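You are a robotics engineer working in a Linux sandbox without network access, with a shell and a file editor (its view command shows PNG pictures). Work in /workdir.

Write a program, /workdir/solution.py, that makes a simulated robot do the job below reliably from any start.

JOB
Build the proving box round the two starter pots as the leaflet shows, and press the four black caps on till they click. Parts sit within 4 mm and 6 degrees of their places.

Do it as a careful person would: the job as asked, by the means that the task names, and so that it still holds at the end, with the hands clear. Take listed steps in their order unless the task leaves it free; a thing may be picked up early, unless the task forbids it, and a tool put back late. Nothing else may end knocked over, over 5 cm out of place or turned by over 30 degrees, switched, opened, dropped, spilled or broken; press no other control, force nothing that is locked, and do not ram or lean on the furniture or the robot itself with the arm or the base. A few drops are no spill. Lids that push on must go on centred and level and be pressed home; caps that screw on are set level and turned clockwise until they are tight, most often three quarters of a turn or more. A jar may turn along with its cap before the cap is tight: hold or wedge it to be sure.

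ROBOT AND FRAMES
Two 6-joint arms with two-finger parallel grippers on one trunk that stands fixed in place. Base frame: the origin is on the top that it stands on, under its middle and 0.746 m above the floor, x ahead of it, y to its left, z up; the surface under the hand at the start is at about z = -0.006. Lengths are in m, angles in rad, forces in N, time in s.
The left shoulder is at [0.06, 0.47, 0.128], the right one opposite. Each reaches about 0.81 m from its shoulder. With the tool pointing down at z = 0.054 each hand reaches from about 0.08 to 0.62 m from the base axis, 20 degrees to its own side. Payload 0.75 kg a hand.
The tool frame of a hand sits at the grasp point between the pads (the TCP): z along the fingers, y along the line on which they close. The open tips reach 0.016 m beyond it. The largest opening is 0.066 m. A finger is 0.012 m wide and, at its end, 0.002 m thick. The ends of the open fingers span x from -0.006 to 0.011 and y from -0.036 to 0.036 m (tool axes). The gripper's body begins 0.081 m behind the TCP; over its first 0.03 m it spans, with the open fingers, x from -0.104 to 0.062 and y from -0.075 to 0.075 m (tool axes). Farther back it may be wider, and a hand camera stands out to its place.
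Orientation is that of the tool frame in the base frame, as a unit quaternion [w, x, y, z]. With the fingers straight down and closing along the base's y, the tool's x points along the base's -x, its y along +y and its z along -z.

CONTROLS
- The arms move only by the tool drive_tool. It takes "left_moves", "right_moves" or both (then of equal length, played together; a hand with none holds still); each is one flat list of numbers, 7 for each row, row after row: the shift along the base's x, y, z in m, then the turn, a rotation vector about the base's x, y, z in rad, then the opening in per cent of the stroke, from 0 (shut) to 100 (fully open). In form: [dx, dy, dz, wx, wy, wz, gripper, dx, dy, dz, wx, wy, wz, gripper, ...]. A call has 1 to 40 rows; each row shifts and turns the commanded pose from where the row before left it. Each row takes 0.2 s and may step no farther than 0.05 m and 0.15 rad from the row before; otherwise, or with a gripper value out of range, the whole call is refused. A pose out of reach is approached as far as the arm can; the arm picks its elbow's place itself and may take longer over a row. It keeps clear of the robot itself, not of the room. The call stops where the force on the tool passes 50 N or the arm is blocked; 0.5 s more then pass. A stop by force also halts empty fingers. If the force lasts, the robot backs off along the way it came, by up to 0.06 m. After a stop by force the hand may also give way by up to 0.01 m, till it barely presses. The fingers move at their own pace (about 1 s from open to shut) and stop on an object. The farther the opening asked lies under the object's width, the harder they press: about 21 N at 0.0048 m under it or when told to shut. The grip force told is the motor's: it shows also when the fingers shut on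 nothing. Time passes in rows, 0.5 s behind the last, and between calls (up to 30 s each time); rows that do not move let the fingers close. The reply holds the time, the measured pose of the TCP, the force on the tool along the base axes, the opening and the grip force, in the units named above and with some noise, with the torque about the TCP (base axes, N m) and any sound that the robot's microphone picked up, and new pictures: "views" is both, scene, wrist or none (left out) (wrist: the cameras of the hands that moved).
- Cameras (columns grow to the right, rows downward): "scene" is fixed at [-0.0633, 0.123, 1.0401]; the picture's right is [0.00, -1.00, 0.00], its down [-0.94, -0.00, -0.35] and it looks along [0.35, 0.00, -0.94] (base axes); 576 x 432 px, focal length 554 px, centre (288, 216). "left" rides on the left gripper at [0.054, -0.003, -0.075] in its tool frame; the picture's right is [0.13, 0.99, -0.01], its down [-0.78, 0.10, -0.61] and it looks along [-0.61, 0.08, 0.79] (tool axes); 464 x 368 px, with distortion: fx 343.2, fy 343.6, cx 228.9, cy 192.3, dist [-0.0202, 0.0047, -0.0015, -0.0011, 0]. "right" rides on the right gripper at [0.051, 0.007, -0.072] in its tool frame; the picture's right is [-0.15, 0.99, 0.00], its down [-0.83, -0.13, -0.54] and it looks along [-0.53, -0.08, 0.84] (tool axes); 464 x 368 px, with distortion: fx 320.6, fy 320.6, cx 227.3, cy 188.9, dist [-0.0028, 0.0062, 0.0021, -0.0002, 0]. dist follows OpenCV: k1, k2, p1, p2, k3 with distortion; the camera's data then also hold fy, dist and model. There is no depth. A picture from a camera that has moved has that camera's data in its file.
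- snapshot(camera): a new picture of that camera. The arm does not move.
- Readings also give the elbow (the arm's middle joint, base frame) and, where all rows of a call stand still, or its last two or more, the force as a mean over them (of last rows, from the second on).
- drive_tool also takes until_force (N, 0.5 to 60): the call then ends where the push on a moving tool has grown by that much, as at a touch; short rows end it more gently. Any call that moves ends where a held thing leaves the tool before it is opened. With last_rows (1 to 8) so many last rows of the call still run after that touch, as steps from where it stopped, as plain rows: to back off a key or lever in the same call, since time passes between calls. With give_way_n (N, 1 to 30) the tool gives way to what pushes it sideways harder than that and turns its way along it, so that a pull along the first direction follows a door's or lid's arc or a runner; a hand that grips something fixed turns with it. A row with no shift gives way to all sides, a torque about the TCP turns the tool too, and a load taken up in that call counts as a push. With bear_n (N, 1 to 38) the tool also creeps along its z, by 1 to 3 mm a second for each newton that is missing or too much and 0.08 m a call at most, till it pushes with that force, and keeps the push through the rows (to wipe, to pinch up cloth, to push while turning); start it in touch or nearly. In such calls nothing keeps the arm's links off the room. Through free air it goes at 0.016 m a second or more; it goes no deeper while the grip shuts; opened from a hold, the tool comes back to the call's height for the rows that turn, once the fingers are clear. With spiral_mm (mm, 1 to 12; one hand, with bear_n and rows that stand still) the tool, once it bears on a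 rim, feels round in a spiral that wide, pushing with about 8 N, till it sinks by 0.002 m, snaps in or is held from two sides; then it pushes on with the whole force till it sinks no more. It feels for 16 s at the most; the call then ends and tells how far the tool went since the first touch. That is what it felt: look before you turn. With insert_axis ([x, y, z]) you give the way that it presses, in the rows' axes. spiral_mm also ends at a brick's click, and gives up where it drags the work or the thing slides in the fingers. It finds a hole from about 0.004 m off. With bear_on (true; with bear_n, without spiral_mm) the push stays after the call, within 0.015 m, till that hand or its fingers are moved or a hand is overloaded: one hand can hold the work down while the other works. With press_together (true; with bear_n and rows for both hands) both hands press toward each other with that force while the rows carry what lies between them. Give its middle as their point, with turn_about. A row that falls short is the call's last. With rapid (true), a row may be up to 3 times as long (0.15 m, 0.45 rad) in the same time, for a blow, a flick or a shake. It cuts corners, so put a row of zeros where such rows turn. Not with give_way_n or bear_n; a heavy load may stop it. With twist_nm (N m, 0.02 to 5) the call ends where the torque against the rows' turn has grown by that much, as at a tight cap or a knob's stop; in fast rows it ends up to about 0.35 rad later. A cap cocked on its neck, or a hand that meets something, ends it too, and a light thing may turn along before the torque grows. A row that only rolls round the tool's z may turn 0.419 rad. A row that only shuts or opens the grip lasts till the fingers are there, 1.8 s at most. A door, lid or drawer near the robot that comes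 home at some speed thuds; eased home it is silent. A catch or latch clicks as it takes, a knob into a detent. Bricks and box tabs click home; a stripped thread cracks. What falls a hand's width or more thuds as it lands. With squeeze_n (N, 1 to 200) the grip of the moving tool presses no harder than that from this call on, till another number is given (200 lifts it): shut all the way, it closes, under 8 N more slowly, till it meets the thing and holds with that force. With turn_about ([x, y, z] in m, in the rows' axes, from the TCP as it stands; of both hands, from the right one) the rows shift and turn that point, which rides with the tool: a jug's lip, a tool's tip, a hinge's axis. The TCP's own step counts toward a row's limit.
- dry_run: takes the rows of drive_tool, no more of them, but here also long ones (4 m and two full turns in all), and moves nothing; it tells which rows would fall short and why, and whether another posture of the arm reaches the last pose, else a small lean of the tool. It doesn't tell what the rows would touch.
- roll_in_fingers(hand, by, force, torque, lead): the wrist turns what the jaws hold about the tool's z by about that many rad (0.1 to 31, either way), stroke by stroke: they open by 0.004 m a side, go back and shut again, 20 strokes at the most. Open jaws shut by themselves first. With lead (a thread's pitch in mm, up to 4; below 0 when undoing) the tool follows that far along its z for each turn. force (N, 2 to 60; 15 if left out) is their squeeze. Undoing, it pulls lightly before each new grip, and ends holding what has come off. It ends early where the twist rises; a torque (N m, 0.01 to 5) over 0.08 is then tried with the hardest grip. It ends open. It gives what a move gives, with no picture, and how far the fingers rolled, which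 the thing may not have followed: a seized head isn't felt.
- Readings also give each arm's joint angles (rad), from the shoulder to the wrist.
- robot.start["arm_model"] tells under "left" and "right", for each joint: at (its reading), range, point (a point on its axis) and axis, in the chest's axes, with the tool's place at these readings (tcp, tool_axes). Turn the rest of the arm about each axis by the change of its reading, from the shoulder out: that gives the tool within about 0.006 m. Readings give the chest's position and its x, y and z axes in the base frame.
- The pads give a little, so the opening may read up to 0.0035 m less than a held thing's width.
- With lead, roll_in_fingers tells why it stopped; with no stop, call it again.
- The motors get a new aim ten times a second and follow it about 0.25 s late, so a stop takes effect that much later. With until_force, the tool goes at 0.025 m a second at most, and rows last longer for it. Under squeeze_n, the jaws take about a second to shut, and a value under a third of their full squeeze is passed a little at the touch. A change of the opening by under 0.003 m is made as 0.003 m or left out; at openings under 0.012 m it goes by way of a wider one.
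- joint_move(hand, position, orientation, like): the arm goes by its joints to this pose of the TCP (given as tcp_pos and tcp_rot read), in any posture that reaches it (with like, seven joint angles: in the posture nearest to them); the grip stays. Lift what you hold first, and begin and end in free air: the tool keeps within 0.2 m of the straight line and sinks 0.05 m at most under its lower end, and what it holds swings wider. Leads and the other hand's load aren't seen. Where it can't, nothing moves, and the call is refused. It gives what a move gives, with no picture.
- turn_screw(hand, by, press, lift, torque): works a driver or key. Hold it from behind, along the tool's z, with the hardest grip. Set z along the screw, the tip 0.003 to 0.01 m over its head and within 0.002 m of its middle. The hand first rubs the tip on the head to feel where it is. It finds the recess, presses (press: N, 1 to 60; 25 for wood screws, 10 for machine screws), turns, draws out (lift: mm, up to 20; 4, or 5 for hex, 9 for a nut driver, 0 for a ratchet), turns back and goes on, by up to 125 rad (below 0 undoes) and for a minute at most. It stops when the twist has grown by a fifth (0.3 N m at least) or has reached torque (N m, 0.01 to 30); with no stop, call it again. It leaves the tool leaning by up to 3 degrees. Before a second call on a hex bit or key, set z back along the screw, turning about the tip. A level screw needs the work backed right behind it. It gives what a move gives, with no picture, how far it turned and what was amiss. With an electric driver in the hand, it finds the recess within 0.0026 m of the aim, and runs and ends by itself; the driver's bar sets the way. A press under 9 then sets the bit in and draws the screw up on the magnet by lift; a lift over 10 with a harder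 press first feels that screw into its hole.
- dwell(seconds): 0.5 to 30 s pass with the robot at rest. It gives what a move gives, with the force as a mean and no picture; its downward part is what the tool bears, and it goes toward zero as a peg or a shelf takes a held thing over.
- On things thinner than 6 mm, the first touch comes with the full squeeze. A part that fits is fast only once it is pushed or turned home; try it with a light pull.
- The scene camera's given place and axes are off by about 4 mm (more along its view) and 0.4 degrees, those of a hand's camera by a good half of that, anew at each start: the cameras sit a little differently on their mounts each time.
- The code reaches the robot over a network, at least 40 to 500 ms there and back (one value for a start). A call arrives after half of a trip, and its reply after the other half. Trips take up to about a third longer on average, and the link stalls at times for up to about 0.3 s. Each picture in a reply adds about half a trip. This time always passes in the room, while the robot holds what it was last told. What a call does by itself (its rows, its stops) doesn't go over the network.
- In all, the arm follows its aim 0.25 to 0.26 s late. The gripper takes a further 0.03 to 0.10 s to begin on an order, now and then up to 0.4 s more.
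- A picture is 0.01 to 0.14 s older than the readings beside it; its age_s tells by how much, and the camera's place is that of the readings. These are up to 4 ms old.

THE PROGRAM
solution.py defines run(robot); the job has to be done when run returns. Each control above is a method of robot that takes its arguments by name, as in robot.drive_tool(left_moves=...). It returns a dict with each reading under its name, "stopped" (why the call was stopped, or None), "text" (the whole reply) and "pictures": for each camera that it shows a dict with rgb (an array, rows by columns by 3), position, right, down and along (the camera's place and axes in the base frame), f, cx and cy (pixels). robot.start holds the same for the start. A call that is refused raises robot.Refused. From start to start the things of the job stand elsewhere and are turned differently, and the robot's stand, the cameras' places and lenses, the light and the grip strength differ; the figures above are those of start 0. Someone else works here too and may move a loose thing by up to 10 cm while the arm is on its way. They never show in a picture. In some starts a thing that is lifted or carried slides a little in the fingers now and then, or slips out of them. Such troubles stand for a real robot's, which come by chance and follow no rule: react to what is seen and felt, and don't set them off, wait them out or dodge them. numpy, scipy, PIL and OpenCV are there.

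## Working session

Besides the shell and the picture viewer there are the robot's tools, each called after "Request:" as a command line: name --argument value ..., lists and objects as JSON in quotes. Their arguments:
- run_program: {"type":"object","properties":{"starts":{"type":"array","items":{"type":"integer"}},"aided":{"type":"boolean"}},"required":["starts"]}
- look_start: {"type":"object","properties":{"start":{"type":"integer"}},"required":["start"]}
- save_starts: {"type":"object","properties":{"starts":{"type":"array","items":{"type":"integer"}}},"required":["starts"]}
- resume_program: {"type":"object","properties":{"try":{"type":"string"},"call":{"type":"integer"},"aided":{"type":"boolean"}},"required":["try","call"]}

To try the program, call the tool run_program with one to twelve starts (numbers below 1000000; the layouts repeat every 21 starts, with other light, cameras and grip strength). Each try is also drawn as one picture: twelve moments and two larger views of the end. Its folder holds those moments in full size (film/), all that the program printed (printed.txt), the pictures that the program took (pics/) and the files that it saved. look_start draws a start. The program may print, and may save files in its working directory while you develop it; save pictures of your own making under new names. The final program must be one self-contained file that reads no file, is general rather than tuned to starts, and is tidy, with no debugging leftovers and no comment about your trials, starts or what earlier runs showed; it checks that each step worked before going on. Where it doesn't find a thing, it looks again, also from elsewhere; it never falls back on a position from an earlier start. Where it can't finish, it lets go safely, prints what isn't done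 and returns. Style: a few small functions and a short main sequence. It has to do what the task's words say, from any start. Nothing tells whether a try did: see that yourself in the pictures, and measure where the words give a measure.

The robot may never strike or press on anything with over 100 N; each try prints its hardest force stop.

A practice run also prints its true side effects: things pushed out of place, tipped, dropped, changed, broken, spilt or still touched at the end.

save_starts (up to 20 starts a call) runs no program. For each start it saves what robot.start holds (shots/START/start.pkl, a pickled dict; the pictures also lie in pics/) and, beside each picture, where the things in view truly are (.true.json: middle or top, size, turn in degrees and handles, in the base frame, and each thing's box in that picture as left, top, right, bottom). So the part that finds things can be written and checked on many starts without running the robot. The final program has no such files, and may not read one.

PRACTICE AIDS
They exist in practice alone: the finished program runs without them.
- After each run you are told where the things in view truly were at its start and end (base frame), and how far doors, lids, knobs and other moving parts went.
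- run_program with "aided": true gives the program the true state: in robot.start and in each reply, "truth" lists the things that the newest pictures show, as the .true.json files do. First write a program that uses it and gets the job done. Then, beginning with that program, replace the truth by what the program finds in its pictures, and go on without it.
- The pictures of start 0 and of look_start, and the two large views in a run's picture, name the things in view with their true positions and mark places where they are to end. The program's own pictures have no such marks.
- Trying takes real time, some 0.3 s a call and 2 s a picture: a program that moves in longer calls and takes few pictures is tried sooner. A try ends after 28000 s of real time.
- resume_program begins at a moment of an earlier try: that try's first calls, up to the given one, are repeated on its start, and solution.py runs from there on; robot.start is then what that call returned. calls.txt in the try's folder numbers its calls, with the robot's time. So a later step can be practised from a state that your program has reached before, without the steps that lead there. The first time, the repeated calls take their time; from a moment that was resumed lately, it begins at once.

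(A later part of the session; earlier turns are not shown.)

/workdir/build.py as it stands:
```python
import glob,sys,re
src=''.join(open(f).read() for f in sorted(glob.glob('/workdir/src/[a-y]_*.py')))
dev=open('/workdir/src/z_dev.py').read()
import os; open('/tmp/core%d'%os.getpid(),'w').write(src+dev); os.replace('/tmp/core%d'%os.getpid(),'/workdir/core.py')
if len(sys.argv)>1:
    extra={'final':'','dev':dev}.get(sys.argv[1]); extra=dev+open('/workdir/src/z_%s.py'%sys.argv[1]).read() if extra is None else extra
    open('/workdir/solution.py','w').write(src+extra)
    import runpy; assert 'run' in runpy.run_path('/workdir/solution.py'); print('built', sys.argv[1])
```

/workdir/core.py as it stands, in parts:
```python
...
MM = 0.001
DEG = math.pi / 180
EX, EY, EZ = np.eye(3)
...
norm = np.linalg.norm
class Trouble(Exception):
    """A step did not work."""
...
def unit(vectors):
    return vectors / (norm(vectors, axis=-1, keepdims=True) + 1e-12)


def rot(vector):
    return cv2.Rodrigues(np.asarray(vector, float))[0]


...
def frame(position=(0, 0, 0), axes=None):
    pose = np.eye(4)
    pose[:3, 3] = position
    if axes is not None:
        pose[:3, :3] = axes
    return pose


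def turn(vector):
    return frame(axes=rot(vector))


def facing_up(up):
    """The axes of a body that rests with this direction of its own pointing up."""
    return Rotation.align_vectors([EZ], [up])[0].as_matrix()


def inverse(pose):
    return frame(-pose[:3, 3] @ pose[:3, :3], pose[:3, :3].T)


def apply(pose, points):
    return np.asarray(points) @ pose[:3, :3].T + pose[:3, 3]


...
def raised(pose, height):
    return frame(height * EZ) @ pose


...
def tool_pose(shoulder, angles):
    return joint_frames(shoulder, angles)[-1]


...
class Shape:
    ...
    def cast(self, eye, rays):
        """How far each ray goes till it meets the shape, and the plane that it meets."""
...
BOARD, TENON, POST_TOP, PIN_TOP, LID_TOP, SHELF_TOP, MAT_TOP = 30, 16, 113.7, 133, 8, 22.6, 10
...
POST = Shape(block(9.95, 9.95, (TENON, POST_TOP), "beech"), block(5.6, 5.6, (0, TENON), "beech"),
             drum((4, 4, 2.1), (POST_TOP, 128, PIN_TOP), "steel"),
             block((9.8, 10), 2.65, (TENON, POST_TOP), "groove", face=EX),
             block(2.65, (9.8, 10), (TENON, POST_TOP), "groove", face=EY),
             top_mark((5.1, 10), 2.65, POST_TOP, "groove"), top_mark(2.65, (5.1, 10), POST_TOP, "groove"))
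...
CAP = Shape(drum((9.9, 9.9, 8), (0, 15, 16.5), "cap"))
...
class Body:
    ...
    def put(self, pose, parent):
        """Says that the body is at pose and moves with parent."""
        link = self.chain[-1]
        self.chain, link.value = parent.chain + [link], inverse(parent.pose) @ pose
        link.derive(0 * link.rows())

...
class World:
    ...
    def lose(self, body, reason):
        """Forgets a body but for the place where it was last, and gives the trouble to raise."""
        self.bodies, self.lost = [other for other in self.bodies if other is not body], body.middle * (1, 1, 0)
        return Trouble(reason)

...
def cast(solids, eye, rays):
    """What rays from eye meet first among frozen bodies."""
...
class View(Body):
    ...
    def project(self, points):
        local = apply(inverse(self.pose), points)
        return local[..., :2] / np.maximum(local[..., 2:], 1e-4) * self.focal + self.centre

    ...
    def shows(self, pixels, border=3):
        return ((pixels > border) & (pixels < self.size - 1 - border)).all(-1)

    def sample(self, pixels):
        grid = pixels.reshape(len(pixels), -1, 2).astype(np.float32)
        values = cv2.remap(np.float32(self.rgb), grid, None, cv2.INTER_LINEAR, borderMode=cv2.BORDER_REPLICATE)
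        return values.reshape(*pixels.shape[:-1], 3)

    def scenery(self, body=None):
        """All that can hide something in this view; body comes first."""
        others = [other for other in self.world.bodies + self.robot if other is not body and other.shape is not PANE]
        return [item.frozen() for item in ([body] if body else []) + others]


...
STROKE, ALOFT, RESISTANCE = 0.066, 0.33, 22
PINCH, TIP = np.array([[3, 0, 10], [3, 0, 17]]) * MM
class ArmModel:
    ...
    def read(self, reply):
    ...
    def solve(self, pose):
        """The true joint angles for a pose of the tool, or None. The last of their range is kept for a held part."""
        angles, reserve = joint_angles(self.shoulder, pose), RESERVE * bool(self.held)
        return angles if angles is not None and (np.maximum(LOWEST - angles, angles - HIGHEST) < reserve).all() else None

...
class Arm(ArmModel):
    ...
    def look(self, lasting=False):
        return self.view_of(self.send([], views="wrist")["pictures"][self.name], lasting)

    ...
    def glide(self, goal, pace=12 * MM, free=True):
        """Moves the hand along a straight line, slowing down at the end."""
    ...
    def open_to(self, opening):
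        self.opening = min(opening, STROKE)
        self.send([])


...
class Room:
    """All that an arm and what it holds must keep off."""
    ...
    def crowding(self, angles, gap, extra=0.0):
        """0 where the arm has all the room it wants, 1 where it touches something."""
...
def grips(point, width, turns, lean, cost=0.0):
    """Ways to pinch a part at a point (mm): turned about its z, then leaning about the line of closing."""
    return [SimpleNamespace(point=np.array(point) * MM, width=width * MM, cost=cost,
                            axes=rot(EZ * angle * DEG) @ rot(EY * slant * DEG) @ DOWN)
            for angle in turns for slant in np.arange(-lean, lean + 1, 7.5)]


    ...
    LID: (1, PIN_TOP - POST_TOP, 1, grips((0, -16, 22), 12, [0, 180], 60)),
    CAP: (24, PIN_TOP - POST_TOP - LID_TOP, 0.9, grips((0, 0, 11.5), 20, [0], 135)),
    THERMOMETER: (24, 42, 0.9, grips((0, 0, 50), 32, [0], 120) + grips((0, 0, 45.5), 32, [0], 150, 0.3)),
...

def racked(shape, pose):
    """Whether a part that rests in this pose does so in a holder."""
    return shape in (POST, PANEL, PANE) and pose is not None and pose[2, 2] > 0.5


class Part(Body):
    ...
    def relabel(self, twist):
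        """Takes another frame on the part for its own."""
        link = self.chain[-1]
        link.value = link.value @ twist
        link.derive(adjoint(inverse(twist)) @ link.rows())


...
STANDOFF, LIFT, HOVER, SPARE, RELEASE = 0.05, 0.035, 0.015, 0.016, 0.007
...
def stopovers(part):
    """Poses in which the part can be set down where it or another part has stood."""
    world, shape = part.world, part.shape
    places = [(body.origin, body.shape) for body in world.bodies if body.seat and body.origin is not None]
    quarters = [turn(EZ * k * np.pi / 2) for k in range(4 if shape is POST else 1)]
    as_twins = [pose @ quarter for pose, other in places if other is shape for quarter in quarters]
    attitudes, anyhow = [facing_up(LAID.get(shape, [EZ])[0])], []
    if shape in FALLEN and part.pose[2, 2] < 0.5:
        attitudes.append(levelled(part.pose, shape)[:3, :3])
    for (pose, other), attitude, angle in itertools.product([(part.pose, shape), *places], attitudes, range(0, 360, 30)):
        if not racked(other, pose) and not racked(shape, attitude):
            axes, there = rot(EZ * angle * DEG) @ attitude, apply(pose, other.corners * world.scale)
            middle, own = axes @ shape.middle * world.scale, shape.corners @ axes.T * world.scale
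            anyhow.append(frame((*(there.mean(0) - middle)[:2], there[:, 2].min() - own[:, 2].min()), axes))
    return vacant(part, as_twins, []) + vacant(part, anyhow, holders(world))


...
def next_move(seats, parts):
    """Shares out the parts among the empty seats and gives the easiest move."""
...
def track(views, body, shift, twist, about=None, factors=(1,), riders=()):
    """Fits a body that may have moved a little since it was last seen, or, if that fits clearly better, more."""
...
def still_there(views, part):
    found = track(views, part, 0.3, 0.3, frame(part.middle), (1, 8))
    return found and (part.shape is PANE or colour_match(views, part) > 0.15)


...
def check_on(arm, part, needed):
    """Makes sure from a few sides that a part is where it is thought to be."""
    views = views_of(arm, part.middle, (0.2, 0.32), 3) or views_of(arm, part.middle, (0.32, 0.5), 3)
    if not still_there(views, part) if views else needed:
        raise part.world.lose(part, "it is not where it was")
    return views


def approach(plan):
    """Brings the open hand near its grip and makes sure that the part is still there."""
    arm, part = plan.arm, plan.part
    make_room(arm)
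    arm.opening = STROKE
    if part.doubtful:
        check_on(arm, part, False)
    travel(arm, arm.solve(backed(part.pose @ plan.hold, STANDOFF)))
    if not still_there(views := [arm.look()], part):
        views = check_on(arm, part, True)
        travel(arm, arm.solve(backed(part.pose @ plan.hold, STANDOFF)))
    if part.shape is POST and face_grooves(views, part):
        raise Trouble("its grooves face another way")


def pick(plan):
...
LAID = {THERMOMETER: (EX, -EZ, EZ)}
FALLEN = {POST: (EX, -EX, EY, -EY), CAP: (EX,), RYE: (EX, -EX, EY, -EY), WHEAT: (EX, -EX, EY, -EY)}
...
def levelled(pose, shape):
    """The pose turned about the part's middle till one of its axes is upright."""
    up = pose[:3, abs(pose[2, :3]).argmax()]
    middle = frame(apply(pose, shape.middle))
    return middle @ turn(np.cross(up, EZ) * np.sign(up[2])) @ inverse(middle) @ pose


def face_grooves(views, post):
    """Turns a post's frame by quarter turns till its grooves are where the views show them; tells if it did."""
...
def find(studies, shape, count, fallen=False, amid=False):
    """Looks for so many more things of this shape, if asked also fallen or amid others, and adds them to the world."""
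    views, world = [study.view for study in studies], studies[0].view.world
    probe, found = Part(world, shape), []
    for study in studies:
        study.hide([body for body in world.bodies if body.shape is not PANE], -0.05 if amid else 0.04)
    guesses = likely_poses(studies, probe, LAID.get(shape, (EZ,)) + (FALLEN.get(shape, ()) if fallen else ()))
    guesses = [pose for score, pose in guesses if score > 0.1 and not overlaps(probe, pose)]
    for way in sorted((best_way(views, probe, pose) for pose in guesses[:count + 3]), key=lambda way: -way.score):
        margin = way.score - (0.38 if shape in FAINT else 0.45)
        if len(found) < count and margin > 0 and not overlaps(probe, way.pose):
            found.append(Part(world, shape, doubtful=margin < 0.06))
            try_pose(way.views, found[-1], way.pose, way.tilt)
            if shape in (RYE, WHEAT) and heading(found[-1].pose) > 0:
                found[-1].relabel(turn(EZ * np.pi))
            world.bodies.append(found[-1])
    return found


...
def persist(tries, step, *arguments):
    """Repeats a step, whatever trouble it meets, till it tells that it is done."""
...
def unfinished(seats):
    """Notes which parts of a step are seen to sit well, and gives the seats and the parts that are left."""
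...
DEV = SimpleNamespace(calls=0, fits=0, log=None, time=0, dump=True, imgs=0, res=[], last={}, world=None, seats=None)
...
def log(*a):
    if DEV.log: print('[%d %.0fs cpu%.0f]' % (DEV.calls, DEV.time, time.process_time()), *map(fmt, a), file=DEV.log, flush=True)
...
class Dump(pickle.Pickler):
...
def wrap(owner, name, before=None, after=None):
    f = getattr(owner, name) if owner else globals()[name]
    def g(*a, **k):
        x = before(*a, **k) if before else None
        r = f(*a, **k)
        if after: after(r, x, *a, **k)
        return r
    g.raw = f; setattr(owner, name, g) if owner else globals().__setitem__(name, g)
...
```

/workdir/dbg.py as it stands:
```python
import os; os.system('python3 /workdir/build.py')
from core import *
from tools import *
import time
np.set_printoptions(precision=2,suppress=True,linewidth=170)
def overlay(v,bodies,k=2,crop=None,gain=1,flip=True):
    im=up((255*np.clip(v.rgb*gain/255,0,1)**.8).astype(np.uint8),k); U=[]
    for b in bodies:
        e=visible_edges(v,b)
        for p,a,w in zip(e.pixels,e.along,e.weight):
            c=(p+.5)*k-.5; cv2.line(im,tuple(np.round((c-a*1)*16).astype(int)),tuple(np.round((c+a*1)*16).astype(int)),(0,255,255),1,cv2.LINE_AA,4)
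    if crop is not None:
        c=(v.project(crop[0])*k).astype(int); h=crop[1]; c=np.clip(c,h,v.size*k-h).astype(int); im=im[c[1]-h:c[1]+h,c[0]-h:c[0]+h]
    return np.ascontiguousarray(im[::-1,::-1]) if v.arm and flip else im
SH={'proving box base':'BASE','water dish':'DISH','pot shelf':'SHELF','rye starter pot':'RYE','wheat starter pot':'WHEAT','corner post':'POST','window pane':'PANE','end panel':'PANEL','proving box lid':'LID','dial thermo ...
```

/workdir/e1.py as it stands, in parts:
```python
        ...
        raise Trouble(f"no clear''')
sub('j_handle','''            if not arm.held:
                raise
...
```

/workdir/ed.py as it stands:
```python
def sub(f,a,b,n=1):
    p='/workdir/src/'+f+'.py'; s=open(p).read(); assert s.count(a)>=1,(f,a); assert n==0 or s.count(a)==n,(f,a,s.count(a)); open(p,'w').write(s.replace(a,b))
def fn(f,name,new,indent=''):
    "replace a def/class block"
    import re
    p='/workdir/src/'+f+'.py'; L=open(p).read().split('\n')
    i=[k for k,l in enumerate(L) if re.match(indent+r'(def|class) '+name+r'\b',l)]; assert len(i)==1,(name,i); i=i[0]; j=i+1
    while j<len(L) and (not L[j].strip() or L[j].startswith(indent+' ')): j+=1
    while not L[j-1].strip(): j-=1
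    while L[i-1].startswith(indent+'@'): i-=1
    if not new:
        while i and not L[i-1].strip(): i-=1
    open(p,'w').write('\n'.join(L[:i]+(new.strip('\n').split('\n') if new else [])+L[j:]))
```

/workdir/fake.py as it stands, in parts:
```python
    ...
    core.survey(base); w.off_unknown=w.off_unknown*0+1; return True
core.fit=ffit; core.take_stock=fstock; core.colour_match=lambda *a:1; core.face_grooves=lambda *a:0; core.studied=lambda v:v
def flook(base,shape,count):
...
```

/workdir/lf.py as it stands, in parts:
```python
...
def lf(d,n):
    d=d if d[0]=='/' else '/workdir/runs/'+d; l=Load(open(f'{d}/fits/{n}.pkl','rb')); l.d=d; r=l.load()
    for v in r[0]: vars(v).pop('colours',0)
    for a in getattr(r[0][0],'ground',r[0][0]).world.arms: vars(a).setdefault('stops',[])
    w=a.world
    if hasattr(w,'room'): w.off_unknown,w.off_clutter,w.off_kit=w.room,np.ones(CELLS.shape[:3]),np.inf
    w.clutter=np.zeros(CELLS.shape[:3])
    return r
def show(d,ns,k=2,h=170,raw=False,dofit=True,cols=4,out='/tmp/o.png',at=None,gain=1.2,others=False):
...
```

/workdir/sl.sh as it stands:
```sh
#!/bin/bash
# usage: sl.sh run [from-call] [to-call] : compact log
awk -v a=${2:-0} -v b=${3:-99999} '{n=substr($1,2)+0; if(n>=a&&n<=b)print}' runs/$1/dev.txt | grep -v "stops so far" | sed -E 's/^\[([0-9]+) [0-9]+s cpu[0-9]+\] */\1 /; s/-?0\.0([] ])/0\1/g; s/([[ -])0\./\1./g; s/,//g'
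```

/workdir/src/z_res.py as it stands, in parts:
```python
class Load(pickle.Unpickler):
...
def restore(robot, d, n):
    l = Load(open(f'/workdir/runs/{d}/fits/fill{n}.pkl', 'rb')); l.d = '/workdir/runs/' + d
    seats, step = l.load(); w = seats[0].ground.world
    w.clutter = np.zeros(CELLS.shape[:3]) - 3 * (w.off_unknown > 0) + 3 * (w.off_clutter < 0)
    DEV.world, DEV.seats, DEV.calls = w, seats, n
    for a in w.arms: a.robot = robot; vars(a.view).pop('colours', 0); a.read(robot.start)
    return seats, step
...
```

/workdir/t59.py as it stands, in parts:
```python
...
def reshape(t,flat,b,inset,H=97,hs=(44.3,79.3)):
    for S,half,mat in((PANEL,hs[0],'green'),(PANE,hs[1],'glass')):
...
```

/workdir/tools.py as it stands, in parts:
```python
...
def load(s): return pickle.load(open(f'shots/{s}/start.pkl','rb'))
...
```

```bash
cd /workdir && ls runs/023_start44/fits/fill*; sed -n '1,2p;$p' runs/023_start44/calls.txt | cut -c1-150; cat > res.cfg <<'E'
def main(robot):
    best = [(sum(norm(tool_pose(a.shoulder, a.posture.readings)[:3, 3] - robot.start[a.name + '_tcp_pos']) for a in peek(d, n)), d, n) for d, n in CASES]
    seats, step = restore(robot, *min(best)[1:])
    if min(best)[1].startswith('020'): drop(step)
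    persist(6, fill, step); log('END')
def drop(step):
    plan = next_move(step, unfinished(step)[1]); arm, part, seat = plan.arm, plan.part, plan.seat
    DEV.seat = seat
    pick(plan); arm.glide(raised(arm.hand.pose, 0.035))
    c = frame(apply(arm.hand.pose, PINCH))
    goals = [frame((-0.012, 0, 0)) @ c @ turn(rot(EZ * a) @ EX * (1.1 if part.shape is CAP else 0)) @ inverse(c) @ arm.hand.pose for a in np.arange(0, 6.2, .3)]
    arm.glide(min((g for g in goals if arm.solve(g) is not None), key=lambda g: g[2, 2] + 3 * Room(arm).crowding(arm.solve(g), STROKE)))
    arm.held = None; arm.open_to(STROKE); part.world.lose(part, 'test drop'); arm.glide(raised(arm.hand.pose, LIFT))
def peek(d, n):
    l = Load(open(f'/workdir/runs/{d}/fits/fill{n}.pkl', 'rb')); l.d = '/workdir/runs/' + d
    return l.load()[0][0].ground.world.arms
CASES = [('023_start44', 234), ('020_start31', 271), ('020_start49', 542), ('020_start36', 594)]
E
python3 build.py res
```

```text
runs/023_start44/fits/fill235.pkl
runs/023_start44/fits/fill273.pkl
runs/023_start44/fits/fill339.pkl
runs/023_start44/fits/fill406.pkl
runs/023_start44/fits/fill471.pkl
runs/023_start44/fits/fill537.pkl
runs/023_start44/fits/fill602.pkl
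runs/023_start44/fits/fill668.pkl
1 2.3 s drive_tool
2 9.8 s drive_tool
733 2273.5 s drive_tool
built res
```

```bash
cd /workdir && sed -i "s/'023_start44', 234/'023_start44', 235/" res.cfg
```

```text
(no output)
```

Request:
resume_program --try "023_start44" --call 235

```text
start 44: the program ran to its end; ended at 922 s after 123 calls; force stops 0; side effects: none; picture: runs/025_start44/film.png
truly, at the start (base frame, m): proving box base middle [0.335, -0.087, 0.015], turned -84.0 degrees; water dish middle [0.137, 0.239, 0.013], turned 88.0 degrees; pot shelf middle [0.287, 0.26, 0.034], turned -84.0 degrees; rye starter pot middle [0.209, 0.094, 0.04], turned -84.0 degrees; wheat starter pot middle [0.304, 0.104, 0.04], turned -84.0 degrees; corner post middle [0.304, -0.266, 0.078], turned -84.0 degrees; corner post middle [0.312, -0.339, 0.078], turned 6.0 degrees; corner post middle [0.32, -0.412, 0.078], turned -84.0 degrees; corner post middle [0.328, -0.484, 0.078], turned -174.0 degrees; window pane middle [0.448, -0.309, 0.059], turned -84.0 degrees; end panel middle [0.374, -0.279, 0.059], turned -84.0 degrees; window pane middle [0.512, -0.302, 0.059], turned -84.0 degrees; end panel middle [0.388, -0.413, 0.059], turned -84.0 degrees; proving box lid middle [0.409, 0.208, 0.025], turned -85.0 degrees; dial thermometer middle [0.56, -0.46, 0.025], turned -143.0 degrees; post cap middle [0.233, -0.274, 0.016], turned -84.0 degrees
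truly, at the end (base frame, m): proving box base middle [0.335, -0.087, 0.015], turned -84.0 degrees; pot shelf middle [0.336, -0.087, 0.055], turned -84.0 degrees; rye starter pot middle [0.332, -0.047, 0.088], turned -82.0 degrees; wheat starter pot middle [0.341, -0.126, 0.088], turned -83.0 degrees; corner post middle [0.379, 0.01, 0.083], turned -174.0 degrees; corner post middle [0.291, -0.183, 0.083], turned 6.0 degrees; corner post middle [0.272, -0.002, 0.083], turned -84.0 degrees; corner post middle [0.398, -0.171, 0.083], turned 96.0 degrees; window pane middle [0.448, -0.309, 0.059], turned -84.0 degrees; end panel middle [0.374, -0.279, 0.059], turned -84.0 degrees; window pane middle [0.512, -0.302, 0.059], turned -84.0 degrees; end panel middle [0.388, -0.413, 0.059], turned -84.0 degrees; proving box lid middle [0.409, 0.208, 0.025], turned -85.0 degrees; dial thermometer middle [0.56, -0.46, 0.025], turned -143.0 degrees; post cap middle [0.235, -0.271, 0.016], turned -85.0 degrees; post cap middle [0.24, -0.347, 0.016], turned -84.0 degrees
```

Request:
resume_program --try "020_start49" --call 542

```text
start 49: the program ran to its end; ended at 3460 s after 1078 calls; force stops 0; side effects: none; picture: runs/026_start49/film.png
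truly, at the start (base frame, m): proving box base middle [0.338, -0.129, 0.013], turned -79.0 degrees; water dish middle [0.105, 0.209, 0.012], turned -123.0 degrees; pot shelf middle [0.263, 0.203, 0.03], turned -79.0 degrees; rye starter pot middle [0.193, 0.053, 0.036], turned -79.0 degrees; wheat starter pot middle [0.288, 0.071, 0.036], turned -79.0 degrees; corner post middle [0.329, -0.319, 0.071], turned -79.0 degrees; corner post middle [0.342, -0.385, 0.071], turned 11.0 degrees; corner post middle [0.354, -0.45, 0.071], turned -79.0 degrees; corner post middle [0.367, -0.516, 0.071], turned -86.0 degrees; window pane middle [0.463, -0.347, 0.053], turned -79.0 degrees; end panel middle [0.394, -0.325, 0.053], turned -79.0 degrees; window pane middle [0.521, -0.336, 0.053], turned -79.0 degrees; end panel middle [0.417, -0.446, 0.053], turned -79.0 degrees; proving box lid middle [0.388, 0.171, 0.022], turned 101.0 degrees; dial thermometer middle [0.43, -0.534, 0.022], turned -134.0 degrees; post cap middle [0.264, -0.331, 0.014], turned -79.0 degrees
truly, at the end (base frame, m): proving box base middle [0.338, -0.129, 0.013], turned -79.0 degrees; pot shelf middle [0.339, -0.129, 0.05], turned 101.0 degrees; corner post middle [0.37, -0.037, 0.075], turned -169.0 degrees; corner post middle [0.305, -0.22, 0.075], turned 11.0 degrees; corner post middle [0.274, -0.056, 0.075], turned -79.0 degrees; window pane middle [0.289, -0.138, 0.073], turned -79.0 degrees; end panel middle [0.321, -0.047, 0.073], turned 11.0 degrees; proving box lid middle [0.338, -0.128, 0.138], turned -79.0 degrees; dial thermometer middle [0.43, -0.534, 0.022], turned -134.0 degrees; post cap middle [0.305, -0.22, 0.14], turned -112.0 degrees; post cap middle [0.402, -0.202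, 0.14], turned -43.0 degrees; post cap middle [0.277, -0.504, 0.014], turned -83.0 degrees; post cap middle [0.274, -0.056, 0.14], turned 110.0 degrees; pane board middle [0.406, -0.406, 0.017], turned -79.0 degrees; kitchen roll middle [0.252, -0.764, 0.111], turned 117.0 degrees; lid board middle [0.299, 0.153, 0.0], turned -79.0 degrees
Traceback (most recent call last):
  File "solution.py", line 2384, in run
    try: exec(open('/workdir/res.cfg').read(), globals()); main(Spy(robot))
                                                           ~~~~^^^^^^^^^^^^
  File "<string>", line 5, in main
  File "solution.py", line 2181, in persist
    raise Trouble(reason)
<run_path>.Trouble: it does not sit as it should
```

```bash
cd /workdir; for d in 025_start44 026_start49; do echo == $d; ./sl.sh $d | grep -E "PLAN|FOUND|TROUBLE|FINAL|END|picked|Error|MISSED" | cut -c1-140 | head -30; done
```

```text
== 025_start44
246 NOTFOUND POST (False False) [20 12 11]
246 FOUND POST (True False) [60 40 28] [207.1 -305.7 16.8]t90
246 PLAN post 1 right .05 lean 8 [317.3 -410.4 7.2]
251 picked gap 20.6 of 21.4
274 FINAL post 1 ok [.2 .3 .1][-.1 0 .2] doubt .35
274 PLAN table right .86 lean 105 [275.1 -292.1 17.1]
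280 picked gap 20.6 of 21.4
322 FINAL table ok [-.1 .1 -.2][.3 .1 -.4] doubt .45
322 PLAN post 4 left .89 lean 45 [155.8 48.7 17.3]
329 picked gap 20.4 of 21.4
358 FINAL post 4 ok [.5 .1 -.3][-.1 0 .3] doubt .32
358 END
== 026_start49
549 picked gap 18.7 of 19.7
552 TROUBLE test drop @ lose<drop<main<run<<module><_run_code<_run_module_as_main
568 FOUND CAP (False False) [65 40 32 32] [269.5 -502.5 16.2]t1
568 PLAN cap 3 right .00 lean 0 [276.4 -400 3.4]
574 picked gap 18.7 of 19.7
593 FINAL cap 3 ok [.2 0 1.2][.4 .3 .1] doubt .55
593 PLAN cap 4 right .06 lean 8 [269.5 -502.7 5.8]
600 picked gap 18.3 of 19.7
614 MISSED [-1.4 1.0 13.1][.9 .7 0]
626 MISSED [-1.7 1.2 13.1][.6 1.3 0]
636 MISSED [-2.4 2.0 12.8][1.2 1.1 0]
647 MISSED [-2.4 2.4 13.2][1.0 .8 -.6]
658 MISSED [-5.0 3.1 12.8][.7 1.8 .7]
669 MISSED [-3.1 .5 12.8][-.1 .2 .2]
678 MISSED [-1.3 2.4 12.8][.8 .1 -.1]
689 MISSED [-2.4 1.0 13.0][.5 .7 -.1]
689 TROUBLE it does not go in @ place<move<fill<persist
703 MISSED [-2.5 2.2 13.5][1.0 .9 -.1]
712 MISSED [-2.1 2.2 13.0][1.1 .7 .2]
721 MISSED [-3.0 1.7 13.1][1.0 .6 .4]
731 MISSED [-2.0 1.6 13.1][.8 .6 -.4]
740 MISSED [-1.4 1.4 12.9][.7 .9 -.1]
749 MISSED [-2.3 1.5 13.0][.5 1.0 .2]
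764 MISSED [-3.4 2.3 13.2][.9 .2 -.2]
773 MISSED [-1.3 4.7 13.0][1.6 .8 -.3]
773 TROUBLE it does not go in @ place<move<fill<persist
794 FINAL table ok [.6 -.2 -.2][.3 .2 0] doubt .65
794 PLAN cap 4 right .07 lean 8 [270.3 -502.3 5.9]
799 picked gap 17.9 of 19.7
815 MISSED [-2.0 1.0 12.7][1.5 1.4 .5]
```

```bash
cd /workdir; ./sl.sh 026_start49 568 620 | grep "CAP" | cut -c1-110; python3 - <<'E'
from lf import *
import re
L=[l for l in open('runs/026_start49/dev.txt') if re.search(r'fit#\d+ CAP [lr] ',l)]
N=[int(re.search(r'fit#(\d+)',l)[1]) for l in L if int(l[1:].split()[0])<603]
print(N); show('026_start49',N[:4],k=3,h=150,raw=True,gain=2.5,cols=4)
E
```

```text
568 FOUND CAP (False False) [65 40 32 32] [269.5 -502.5 16.2]t1
571 fit#2 CAP r ok 80/24/1+ [.2 .2 -.1] [.6 -.3 -1.0]
576 fit#3 CAP r ok 64/24/2+ 63/25/1 62/26/1 [.4 0 1.5] [.1 .3 0]
581 fit#5 CAP rl ok 65/34/1+ 65/34/1 65/34/0 [-.1 -.1 .3] [.8 -.7 0]
584 fit#7 CAP rl ok 66/31/1+ 66/31/1 65/31/1 [-.1 0 .2] [.6 -.4 0]
587 fit#9 CAP rl ok 57/30/1+ 57/30/1 57/30/1 [-.1 -.1 0] [-.4 0 0]
593 fit#11 CAP rl ok 79/36/1+ [0 -.2 .9] [.3 -.4 .1]
597 fit#12 CAP r ok 67/25/1+ [.2 .5 0] [.7 -.2 2.1]
602 fit#13 CAP r ok 72/23/1+ [.9 .2 .8] [.6 .2 0]
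606 fit#15 CAP rl ok 68/32/2+ 68/32/1 [-.4 -.4 .7] [-.2 .6 0]
609 fit#17 CAP rl ok 63/32/1+ 63/32/1 64/32/1 [-.2 -.2 .2] [-.2 .1 0]
614 fit#19 CAP rl ok 59/32/1+ 59/32/1 59/32/1 [.1 .1 0] [0 0 .2]
617 fit#21 CAP rl ok 66/33/1+ 66/33/1 65/33/1 [-.1 0 0] [-.3 .3 .1]
619 fit#23 CAP l ok 82/8/1+ [-.1 -.1 0] [-.2 .1 -.1]
[1, 2, 3, 12, 13]
```

View /tmp/o.png

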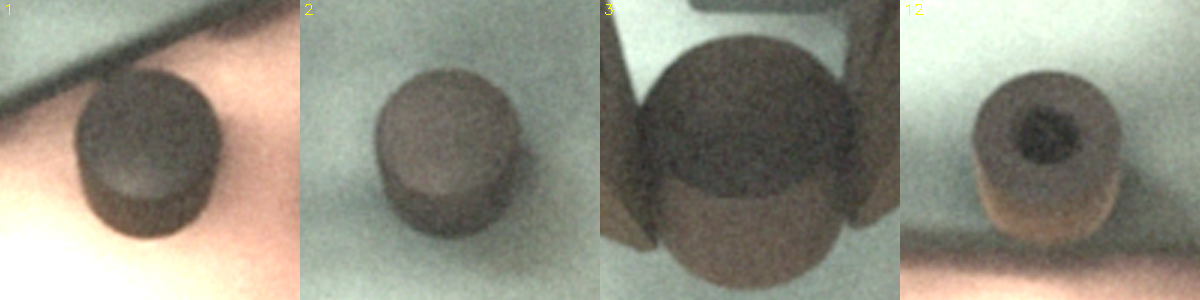

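```bash
cd /workdir && python3 - <<'E'
from ed import *
fn('k_find','face_grooves','''
def darkness(views, part, spots):
    """How clearly the views show the middle one of each three spots on a part darker than the other two."""
    total = 0.0
    for view in views:
        pixels, toward = view.project(spots), spots - view.pose[:3, 3]
        gaps = cast(view.scenery(part), view.pose[:3, 3], unit(toward)).reach - norm(toward, axis=1)
        seen = (view.shows(pixels) & (abs(gaps) < MM)).reshape(-1, 3).all(1)
        left, middle, right = np.log(view.sample(pixels)[:, 0] + 10).reshape(-1, 3).T
        width = norm(pixels[::3] - pixels[1::3], axis=1)
        total += seen * np.clip(width - 1.5, 0, 5) @ np.clip(np.minimum(left, right) - middle - 0.05, -0.06, 0.12)
    return total


def face_hollows(views, part):
    """Turns the frame of a post or a cap till its grooves or its hole are where the views show them; tells if it did."""
    if part.shape is POST:
        rows = [(7.6, POST_TOP)] * 2 + [(10, height) for height in (108, 90, 70, 50)]
        spots = [(x, y, z) for x, z in rows for y in (-6, 0, 6)]
        spots += [(y, x, z) for x, y, z in spots]
        twists, margin = QUARTER_TURNS, 0.1
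    else:
        spots = [rot(EZ * angle) @ (x, 0, 0) for angle in np.arange(6) * np.pi / 6 for x in (-6.5, 0.8, 6.5)]
        twists, margin = [frame(), frame(CAP.high * EZ * part.scale, rot(EX * np.pi))], 1
    scores = np.array([darkness(views, part, apply(part.pose @ twist, np.array(spots) * MM * part.scale))
                       for twist in twists])
    turned = scores.max() > scores[0] + margin
    if turned:
        part.relabel(twists[scores.argmax()])
    return turned
''')
sub('k_find','        face_grooves(views, part)','        face_hollows(views, part)')
sub('j_handle','''    if part.shape is POST and face_grooves(views, part):
        raise Trouble("its grooves face another way")''','''    if part.shape in (POST, CAP) and face_hollows(views, part):
        raise Trouble("it faces another way")''')
sub('h_parts','''

def racked(''','''QUARTER_TURNS = [turn(EZ * k * np.pi / 2) for k in range(4)]


def racked(''')
sub('h_parts','grips((0, 0, 11.5), 20, [0], 135))','grips((0, 0, 11.5), 20, [0], 135) + grips((0, 0, 5), 20, [0], 180, 0.5))')
sub('i_moves','''    quarters = [turn(EZ * k * np.pi / 2) for k in range(4 if shape is POST else 1)]
    as_twins = [pose @ quarter for pose, other in places if other is shape for quarter in quarters]
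    attitudes, anyhow = [facing_up(LAID.get(shape, [EZ])[0])], []
    if shape in FALLEN and part.pose[2, 2] < 0.5:
        attitudes.append(levelled(part.pose, shape)[:3, :3])
    for (pose, other), attitude, angle in itertools.product([(part.pose, shape), *places], attitudes, range(0, 360, 30)):
        if not racked(other, pose) and not racked(shape, attitude):
            axes, there = rot(EZ * angle * DEG) @ attitude, apply(pose, other.corners * world.scale)
''','''    twists = QUARTER_TURNS if shape is POST else [frame()]
    as_twins, anyhow = [pose @ twist for pose, other in places if other is shape for twist in twists], []
    ups = LAID.get(shape, (EZ,))[:1] + (FALLEN.get(shape, ()) if part.pose[2, 2] < 0.5 else ())
    for (pose, other), up, angle in itertools.product([(part.pose, shape), *places], ups, range(0, 360, 30)):
        axes, there = rot(EZ * angle * DEG) @ facing_up(up), apply(pose, other.corners * world.scale)
        if not racked(other, pose) and not racked(shape, axes):
''')
E
sed -i 's/core.face_grooves/core.face_hollows/' fake.py
python3 build.py; cat > t71.py <<'E'
from lf import *
import core,re,glob,multiprocessing as mp
S=[]; core.wrap(None,'darkness',None,lambda r,x,*a:S.append(r))
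def one(f):
    L=open(f).read().split('\n'); R=[]
    for a,b in zip(L,L[1:]):
        if (m:=re.search(r'fit#(\d+) (CAP|POST) ',a)) and 'colour' in b:
            V,B,a,kw=lf(f[5:-8],m[1]); core.track(V,B,*a,**kw); S.clear(); t=core.face_hollows(V,B); R.append((m[2],round(max(S[1:])-S[0],1),f[5:-8],m[1]))
    return R
with mp.Pool(2) as P: R=sum(P.map(one,sorted(glob.glob('runs/01[78]_start*/dev.txt')+glob.glob('runs/02[056]_start*/dev.txt')),1),[])
for k in('CAP','POST'):
    r=sorted([x[1:] for x in R if x[0]==k])[::-1]; print(k,len(r),r[:10],r[len(r)//2])
E
time python3 t71.py
```

```text
CAP 121 [(np.float64(3.6), '026_start49', '442'), (np.float64(3.6), '026_start49', '331'), (np.float64(3.6), '026_start49', '224'), (np.float64(3.6), '026_start49', '12'), (np.float64(3.6), '026_start49', '117'), (np.float64(0.9), '018_start28', '191'), (np.float64(0.3), '018_start28', '181'), (np.float64(-0.4), '017_start12', '161'), (np.float64(-0.6), '020_start44', '129'), (np.float64(-0.7), '020_start61', '219')] (np.float64(-1.7), '018_start40', '252')
POST 119 [(np.float64(0.0), '025_start44', '11'), (np.float64(-0.1), '017_start15', '59'), (np.float64(-0.3), '018_start24', '69'), (np.float64(-0.4), '020_start49', '53'), (np.float64(-0.4), '017_start5', '47'), (np.float64(-0.5), '017_start15', '49'), (np.float64(-0.6), '020_start48', '41'), (np.float64(-0.6), '018_start37', '53'), (np.float64(-0.6), '018_start20', '44'), (np.float64(-0.7), '020_start63', '67')] (np.float64(-1.4), '020_start36', '45')
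real	0m5.548s
user	0m5.839s
sys	0m0.515s
```

```bash
cd /workdir && python3 - <<'E'
from ed import *
sub('k_find','twists, margin = QUARTER_TURNS, 0.1','twists = QUARTER_TURNS')
sub('k_find','twists, margin = [frame(), frame(CAP.high * EZ * part.scale, rot(EX * np.pi))], 1','twists = [frame(), frame(CAP.high * EZ * part.scale, rot(EX * np.pi))]')
sub('k_find','scores[0] + margin','scores[0] + (2.2 if part.shape is CAP and part.pose[2, 2] > 0.5 else 0.2)')
sub('k_find','doubtful=margin < 0.06','doubtful=fallen or amid or margin < 0.06')
sub('j_handle','''    if part.doubtful:
        check_on(arm, part, False)
''','''    views = check_on(arm, part, False) if part.doubtful else []
''')
sub('j_handle','''    if not still_there(views := [arm.look()], part):
''','''    if still_there([arm.look()], part):
        views.append(arm.view)
    else:
''')
E
ls runs/026_start49/fits/fill*; sed -i "s/'023_start44', 235/'026_start49', 553/" res.cfg; python3 build.py res
cat > t72.py <<'E'
from lf import *
import core,time
seats,step=lf('026_start49','fill593'); p,=unfinished(step)[1]; p.relabel(frame(CAP.high*EZ*p.scale,rot(EX*np.pi))); t=time.time()
for k in range(3):
    P=next_move(step,[p]); print(P.seat.name,P.cost,P.seat.pose[2,2],time.time()-t)
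    if P.seat.name!='table': break
    p.put(P.seat.pose,p.world.table)
E
python3 t72.py
```

```text
runs/026_start49/fits/fill1011.pkl
runs/026_start49/fits/fill1222.pkl
runs/026_start49/fits/fill1425.pkl
runs/026_start49/fits/fill553.pkl
runs/026_start49/fits/fill593.pkl
runs/026_start49/fits/fill794.pkl
built res
table 1.7941486476173805 -0.00026526265043304195 6.933067083358765
cap 4 1.1365748630068424 0.9999998663818728 7.615920066833496
```

Request:
resume_program --try "026_start49" --call 553

```text
start 49: the program ran to its end; ended at 1733 s after 100 calls; force stops 0; side effects: none; picture: runs/027_start49/film.png
truly, at the start (base frame, m): proving box base middle [0.338, -0.129, 0.013], turned -79.0 degrees; water dish middle [0.105, 0.209, 0.012], turned -123.0 degrees; pot shelf middle [0.263, 0.203, 0.03], turned -79.0 degrees; rye starter pot middle [0.193, 0.053, 0.036], turned -79.0 degrees; wheat starter pot middle [0.288, 0.071, 0.036], turned -79.0 degrees; corner post middle [0.329, -0.319, 0.071], turned -79.0 degrees; corner post middle [0.342, -0.385, 0.071], turned 11.0 degrees; corner post middle [0.354, -0.45, 0.071], turned -79.0 degrees; corner post middle [0.367, -0.516, 0.071], turned -86.0 degrees; window pane middle [0.463, -0.347, 0.053], turned -79.0 degrees; end panel middle [0.394, -0.325, 0.053], turned -79.0 degrees; window pane middle [0.521, -0.336, 0.053], turned -79.0 degrees; end panel middle [0.417, -0.446, 0.053], turned -79.0 degrees; proving box lid middle [0.388, 0.171, 0.022], turned 101.0 degrees; dial thermometer middle [0.43, -0.534, 0.022], turned -134.0 degrees; post cap middle [0.264, -0.331, 0.014], turned -79.0 degrees
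truly, at the end (base frame, m): proving box base middle [0.338, -0.129, 0.013], turned -79.0 degrees; pot shelf middle [0.338, -0.13, 0.05], turned 101.0 degrees; corner post middle [0.37, -0.038, 0.075], turned -170.0 degrees; corner post middle [0.305, -0.221, 0.075], turned 11.0 degrees; corner post middle [0.273, -0.056, 0.075], turned -79.0 degrees; window pane middle [0.385, -0.12, 0.073], turned -79.0 degrees; window pane middle [0.289, -0.139, 0.073], turned -79.0 degrees; end panel middle [0.322, -0.047, 0.073], turned 11.0 degrees; proving box lid middle [0.338, -0.129, 0.138], turned -79.0 degrees; post cap middle [0.305, -0.221, 0.14], turned -113.0 degrees; post cap middle [0.401, -0.202, 0.14], turned 49.0 degrees; post cap middle [0.37, -0.037, 0.14], turned -141.0 degrees; post cap middle [0.273, -0.056, 0.14], turned 111.0 degrees; proving box leaflet middle [0.617, -0.076, 0.128], turned -79.0 degrees; lid board middle [0.299, 0.153, 0.0], turned -79.0 degrees; pane board middle [0.406, -0.406, 0.017], turned -79.0 degrees
```

```bash
cd /workdir; d=$(ls -d runs/*_start49 | tail -1); echo $d; ./sl.sh $(basename $d) | grep -E "PLAN|FOUND|TROUBLE|FINAL|END|picked|Error|MISSED" | cut -c1-140 | head -24
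```

```text
runs/027_start49
569 FOUND CAP (False False) [68 34 33 30] [268.2 -503.4 14.1]t2
569 PLAN cap 3 right .00 lean 0 [276.4 -400 3.4]
575 picked gap 18.7 of 19.7
595 FINAL cap 3 ok [.2 -.3 1.5][-.6 .2 0] doubt .52
595 PLAN cap 4 right .06 lean 8 [268.1 -503.7 3.7]
599 TROUBLE it faces another way @ approach<pick<move<fill
599 PLAN table right 1.78 lean 127 [269.4 -501.9 21.8]
604 picked gap 18.7 of 19.7
624 FINAL table ok [.2 .4 -2.2][-1.3 0 -.4] doubt .58
624 PLAN cap 4 right 1.64 lean 60 [269.5 -491.2 13.2]
632 picked gap 18.7 of 19.7
653 FINAL cap 4 ok [-.3 -.1 1.5][.3 -.2 -.2] doubt .53
653 END
```

```bash
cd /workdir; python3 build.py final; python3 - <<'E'
import ast,re,collections
s=open('/workdir/solution.py').read(); t=ast.parse(s)
words=collections.Counter(re.findall(r'[A-Za-z_]\w*',s))
names=[n.name for n in ast.walk(t) if isinstance(n,(ast.FunctionDef,ast.ClassDef))]+[n.id for n in ast.walk(t) if isinstance(n,ast.Name) and isinstance(n.ctx,ast.Store)]+[n.attr for n in ast.walk(t) if isinstance(n,ast.Attribute) and isinstance(n.ctx,ast.Store)]+[a.asname or a.name for n in ast.walk(t) if isinstance(n,(ast.Import,ast.ImportFrom)) for a in n.names]
print('unused',{n for n in names if words[n]<2})
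for f in ast.walk(t):
    if isinstance(f,ast.FunctionDef):
        loads={n.id for n in ast.walk(f) if isinstance(n,ast.Name) and isinstance(n.ctx,ast.Load)}
        un=({a.arg for a in f.args.args}|{n.id for n in ast.walk(f) if isinstance(n,ast.Name) and isinstance(n.ctx,ast.Store)})-loads-{'_','self'}
        if un: print(f.name,un)
print(sorted(((f.end_lineno-f.lineno,f.name) for f in ast.walk(t) if isinstance(f,ast.FunctionDef)))[-5:],len(s.split('\n')))
E
awk 'length>120{print FILENAME":"FNR": "$0}' src/[a-y]_*.py | sed 's/src\///'
```

```text
built final
unused {'run'}
extend {'motion'}
extend {'pose'}
[(20, 'find_peaks'), (22, 'pick'), (22, 'push_home'), (23, 'fit'), (23, 'visible_edges')] 2272
d_vision.py:142:     strength = (0.7 * power ** 2 / (power ** 2 + 200) + 0.3 * power / (power + 200)) * np.minimum(2 * ndtr(agreement), 1)
e_arm.py:69:         return angles if angles is not None and (np.maximum(LOWEST - angles, angles - HIGHEST) < reserve).all() else None
e_arm.py:181:         """Lowers a point of the hand by the shoulder alone, so that the other joints stay put, then further on plumb."""
e_arm.py:186:         self.follow([angles + min(stage, depth) * swing + max(stage - depth, 0) * plumb for stage in stages], free=False)
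f_plan.py:69:     lengths = [max(norm(step[:3] * (0.5, 0.45, 0.35)) / 0.045, norm(difference(*poses)[3:]) / 0.13, abs(step).max() / 0.2)
f_plan.py:105:         aside = np.clip(start + RANDOM.normal(0, (0.3, 0.1, 0.1, 0.3, 0.3, 0.5)), LOWEST, HIGHEST) if attempt > 30 else start
h_parts.py:27:     CAP: (24, PIN_TOP - POST_TOP - LID_TOP, 0.9, grips((0, 0, 11.5), 20, [0], 135) + grips((0, 0, 5), 20, [0], 180, 0.5)),
h_parts.py:49:         self.tolerances = np.array([along, across, 2.5, 25, 25, 50 if count > 2 else along / max(norm(sole), 0.02)]) * MM
h_parts.py:107:         errors = min((difference(part.pose @ alike, self.nominal) for alike in part.alike), key=lambda step: norm(step[3:]))
i_moves.py:60:                     best = SimpleNamespace(cost=cost, part=part, seat=seat, arm=room.arm, width=width, hold=holds[number])
i_moves.py:106:     best = min((plans[row][column] for row, column in zip(*linear_sum_assignment(costs ** 2))), key=lambda plan: plan.cost)
j_handle.py:114:     gaps = (things.query(part.cloud() + (height - 8 * MM) * EZ, distance_upper_bound=5 * MM)[0].min() for height in heights)
k_find.py:18:     """For each line of sight: some points on the shape's edges, and some on its faces with their materials and normals."""
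k_find.py:48:         """For each pixel: above 0 where it shows something unknown, below 0 on the ground, its shadows or known things."""
k_find.py:50:         patches = cv2.connectedComponents(np.uint8(self.smooth & (self.plain > 0.0004)).reshape(view.size[::-1]))[1].ravel()
k_find.py:66:         (fx, fy), (cx, cy), (width, height) = (item.tolist() for item in (self.view.focal, self.view.centre, self.view.size))
k_find.py:85:     distances = [cv2.distanceTransform(np.uint8(~edges | (abs(np.sin(slants - k * np.pi / SLANTS)) > 0.4)), cv2.DIST_L2, 3)
k_find.py:119:         numbers, shown, x, y = study.pixels(*(turned @ points[sight].swapaxes(1, 2) + local[near, :, None]).swapaxes(0, 1))
k_find.py:154:         alike = likeness(study.colours[numbers[shown], None], COLOURS[materials] - 0.2 * EX, COLOUR_SPREADS[materials] + 0.1 * EX)
k_find.py:197:         middles, axes = middles[best] + shifts * (1, 1, 0.6), Rotation.from_rotvec(turns * sway).as_matrix() @ axes[best]
k_find.py:246:     """Turns the frame of a post or a cap till its grooves or its hole are where the views show them; tells if it did."""
l_survey.py:79:     world.off_clutter = room_round(over_clutter(world.clutter - 1.5) | (heights < np.where(world.off_kit < 0.03, 0.13, 0.05)))
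```

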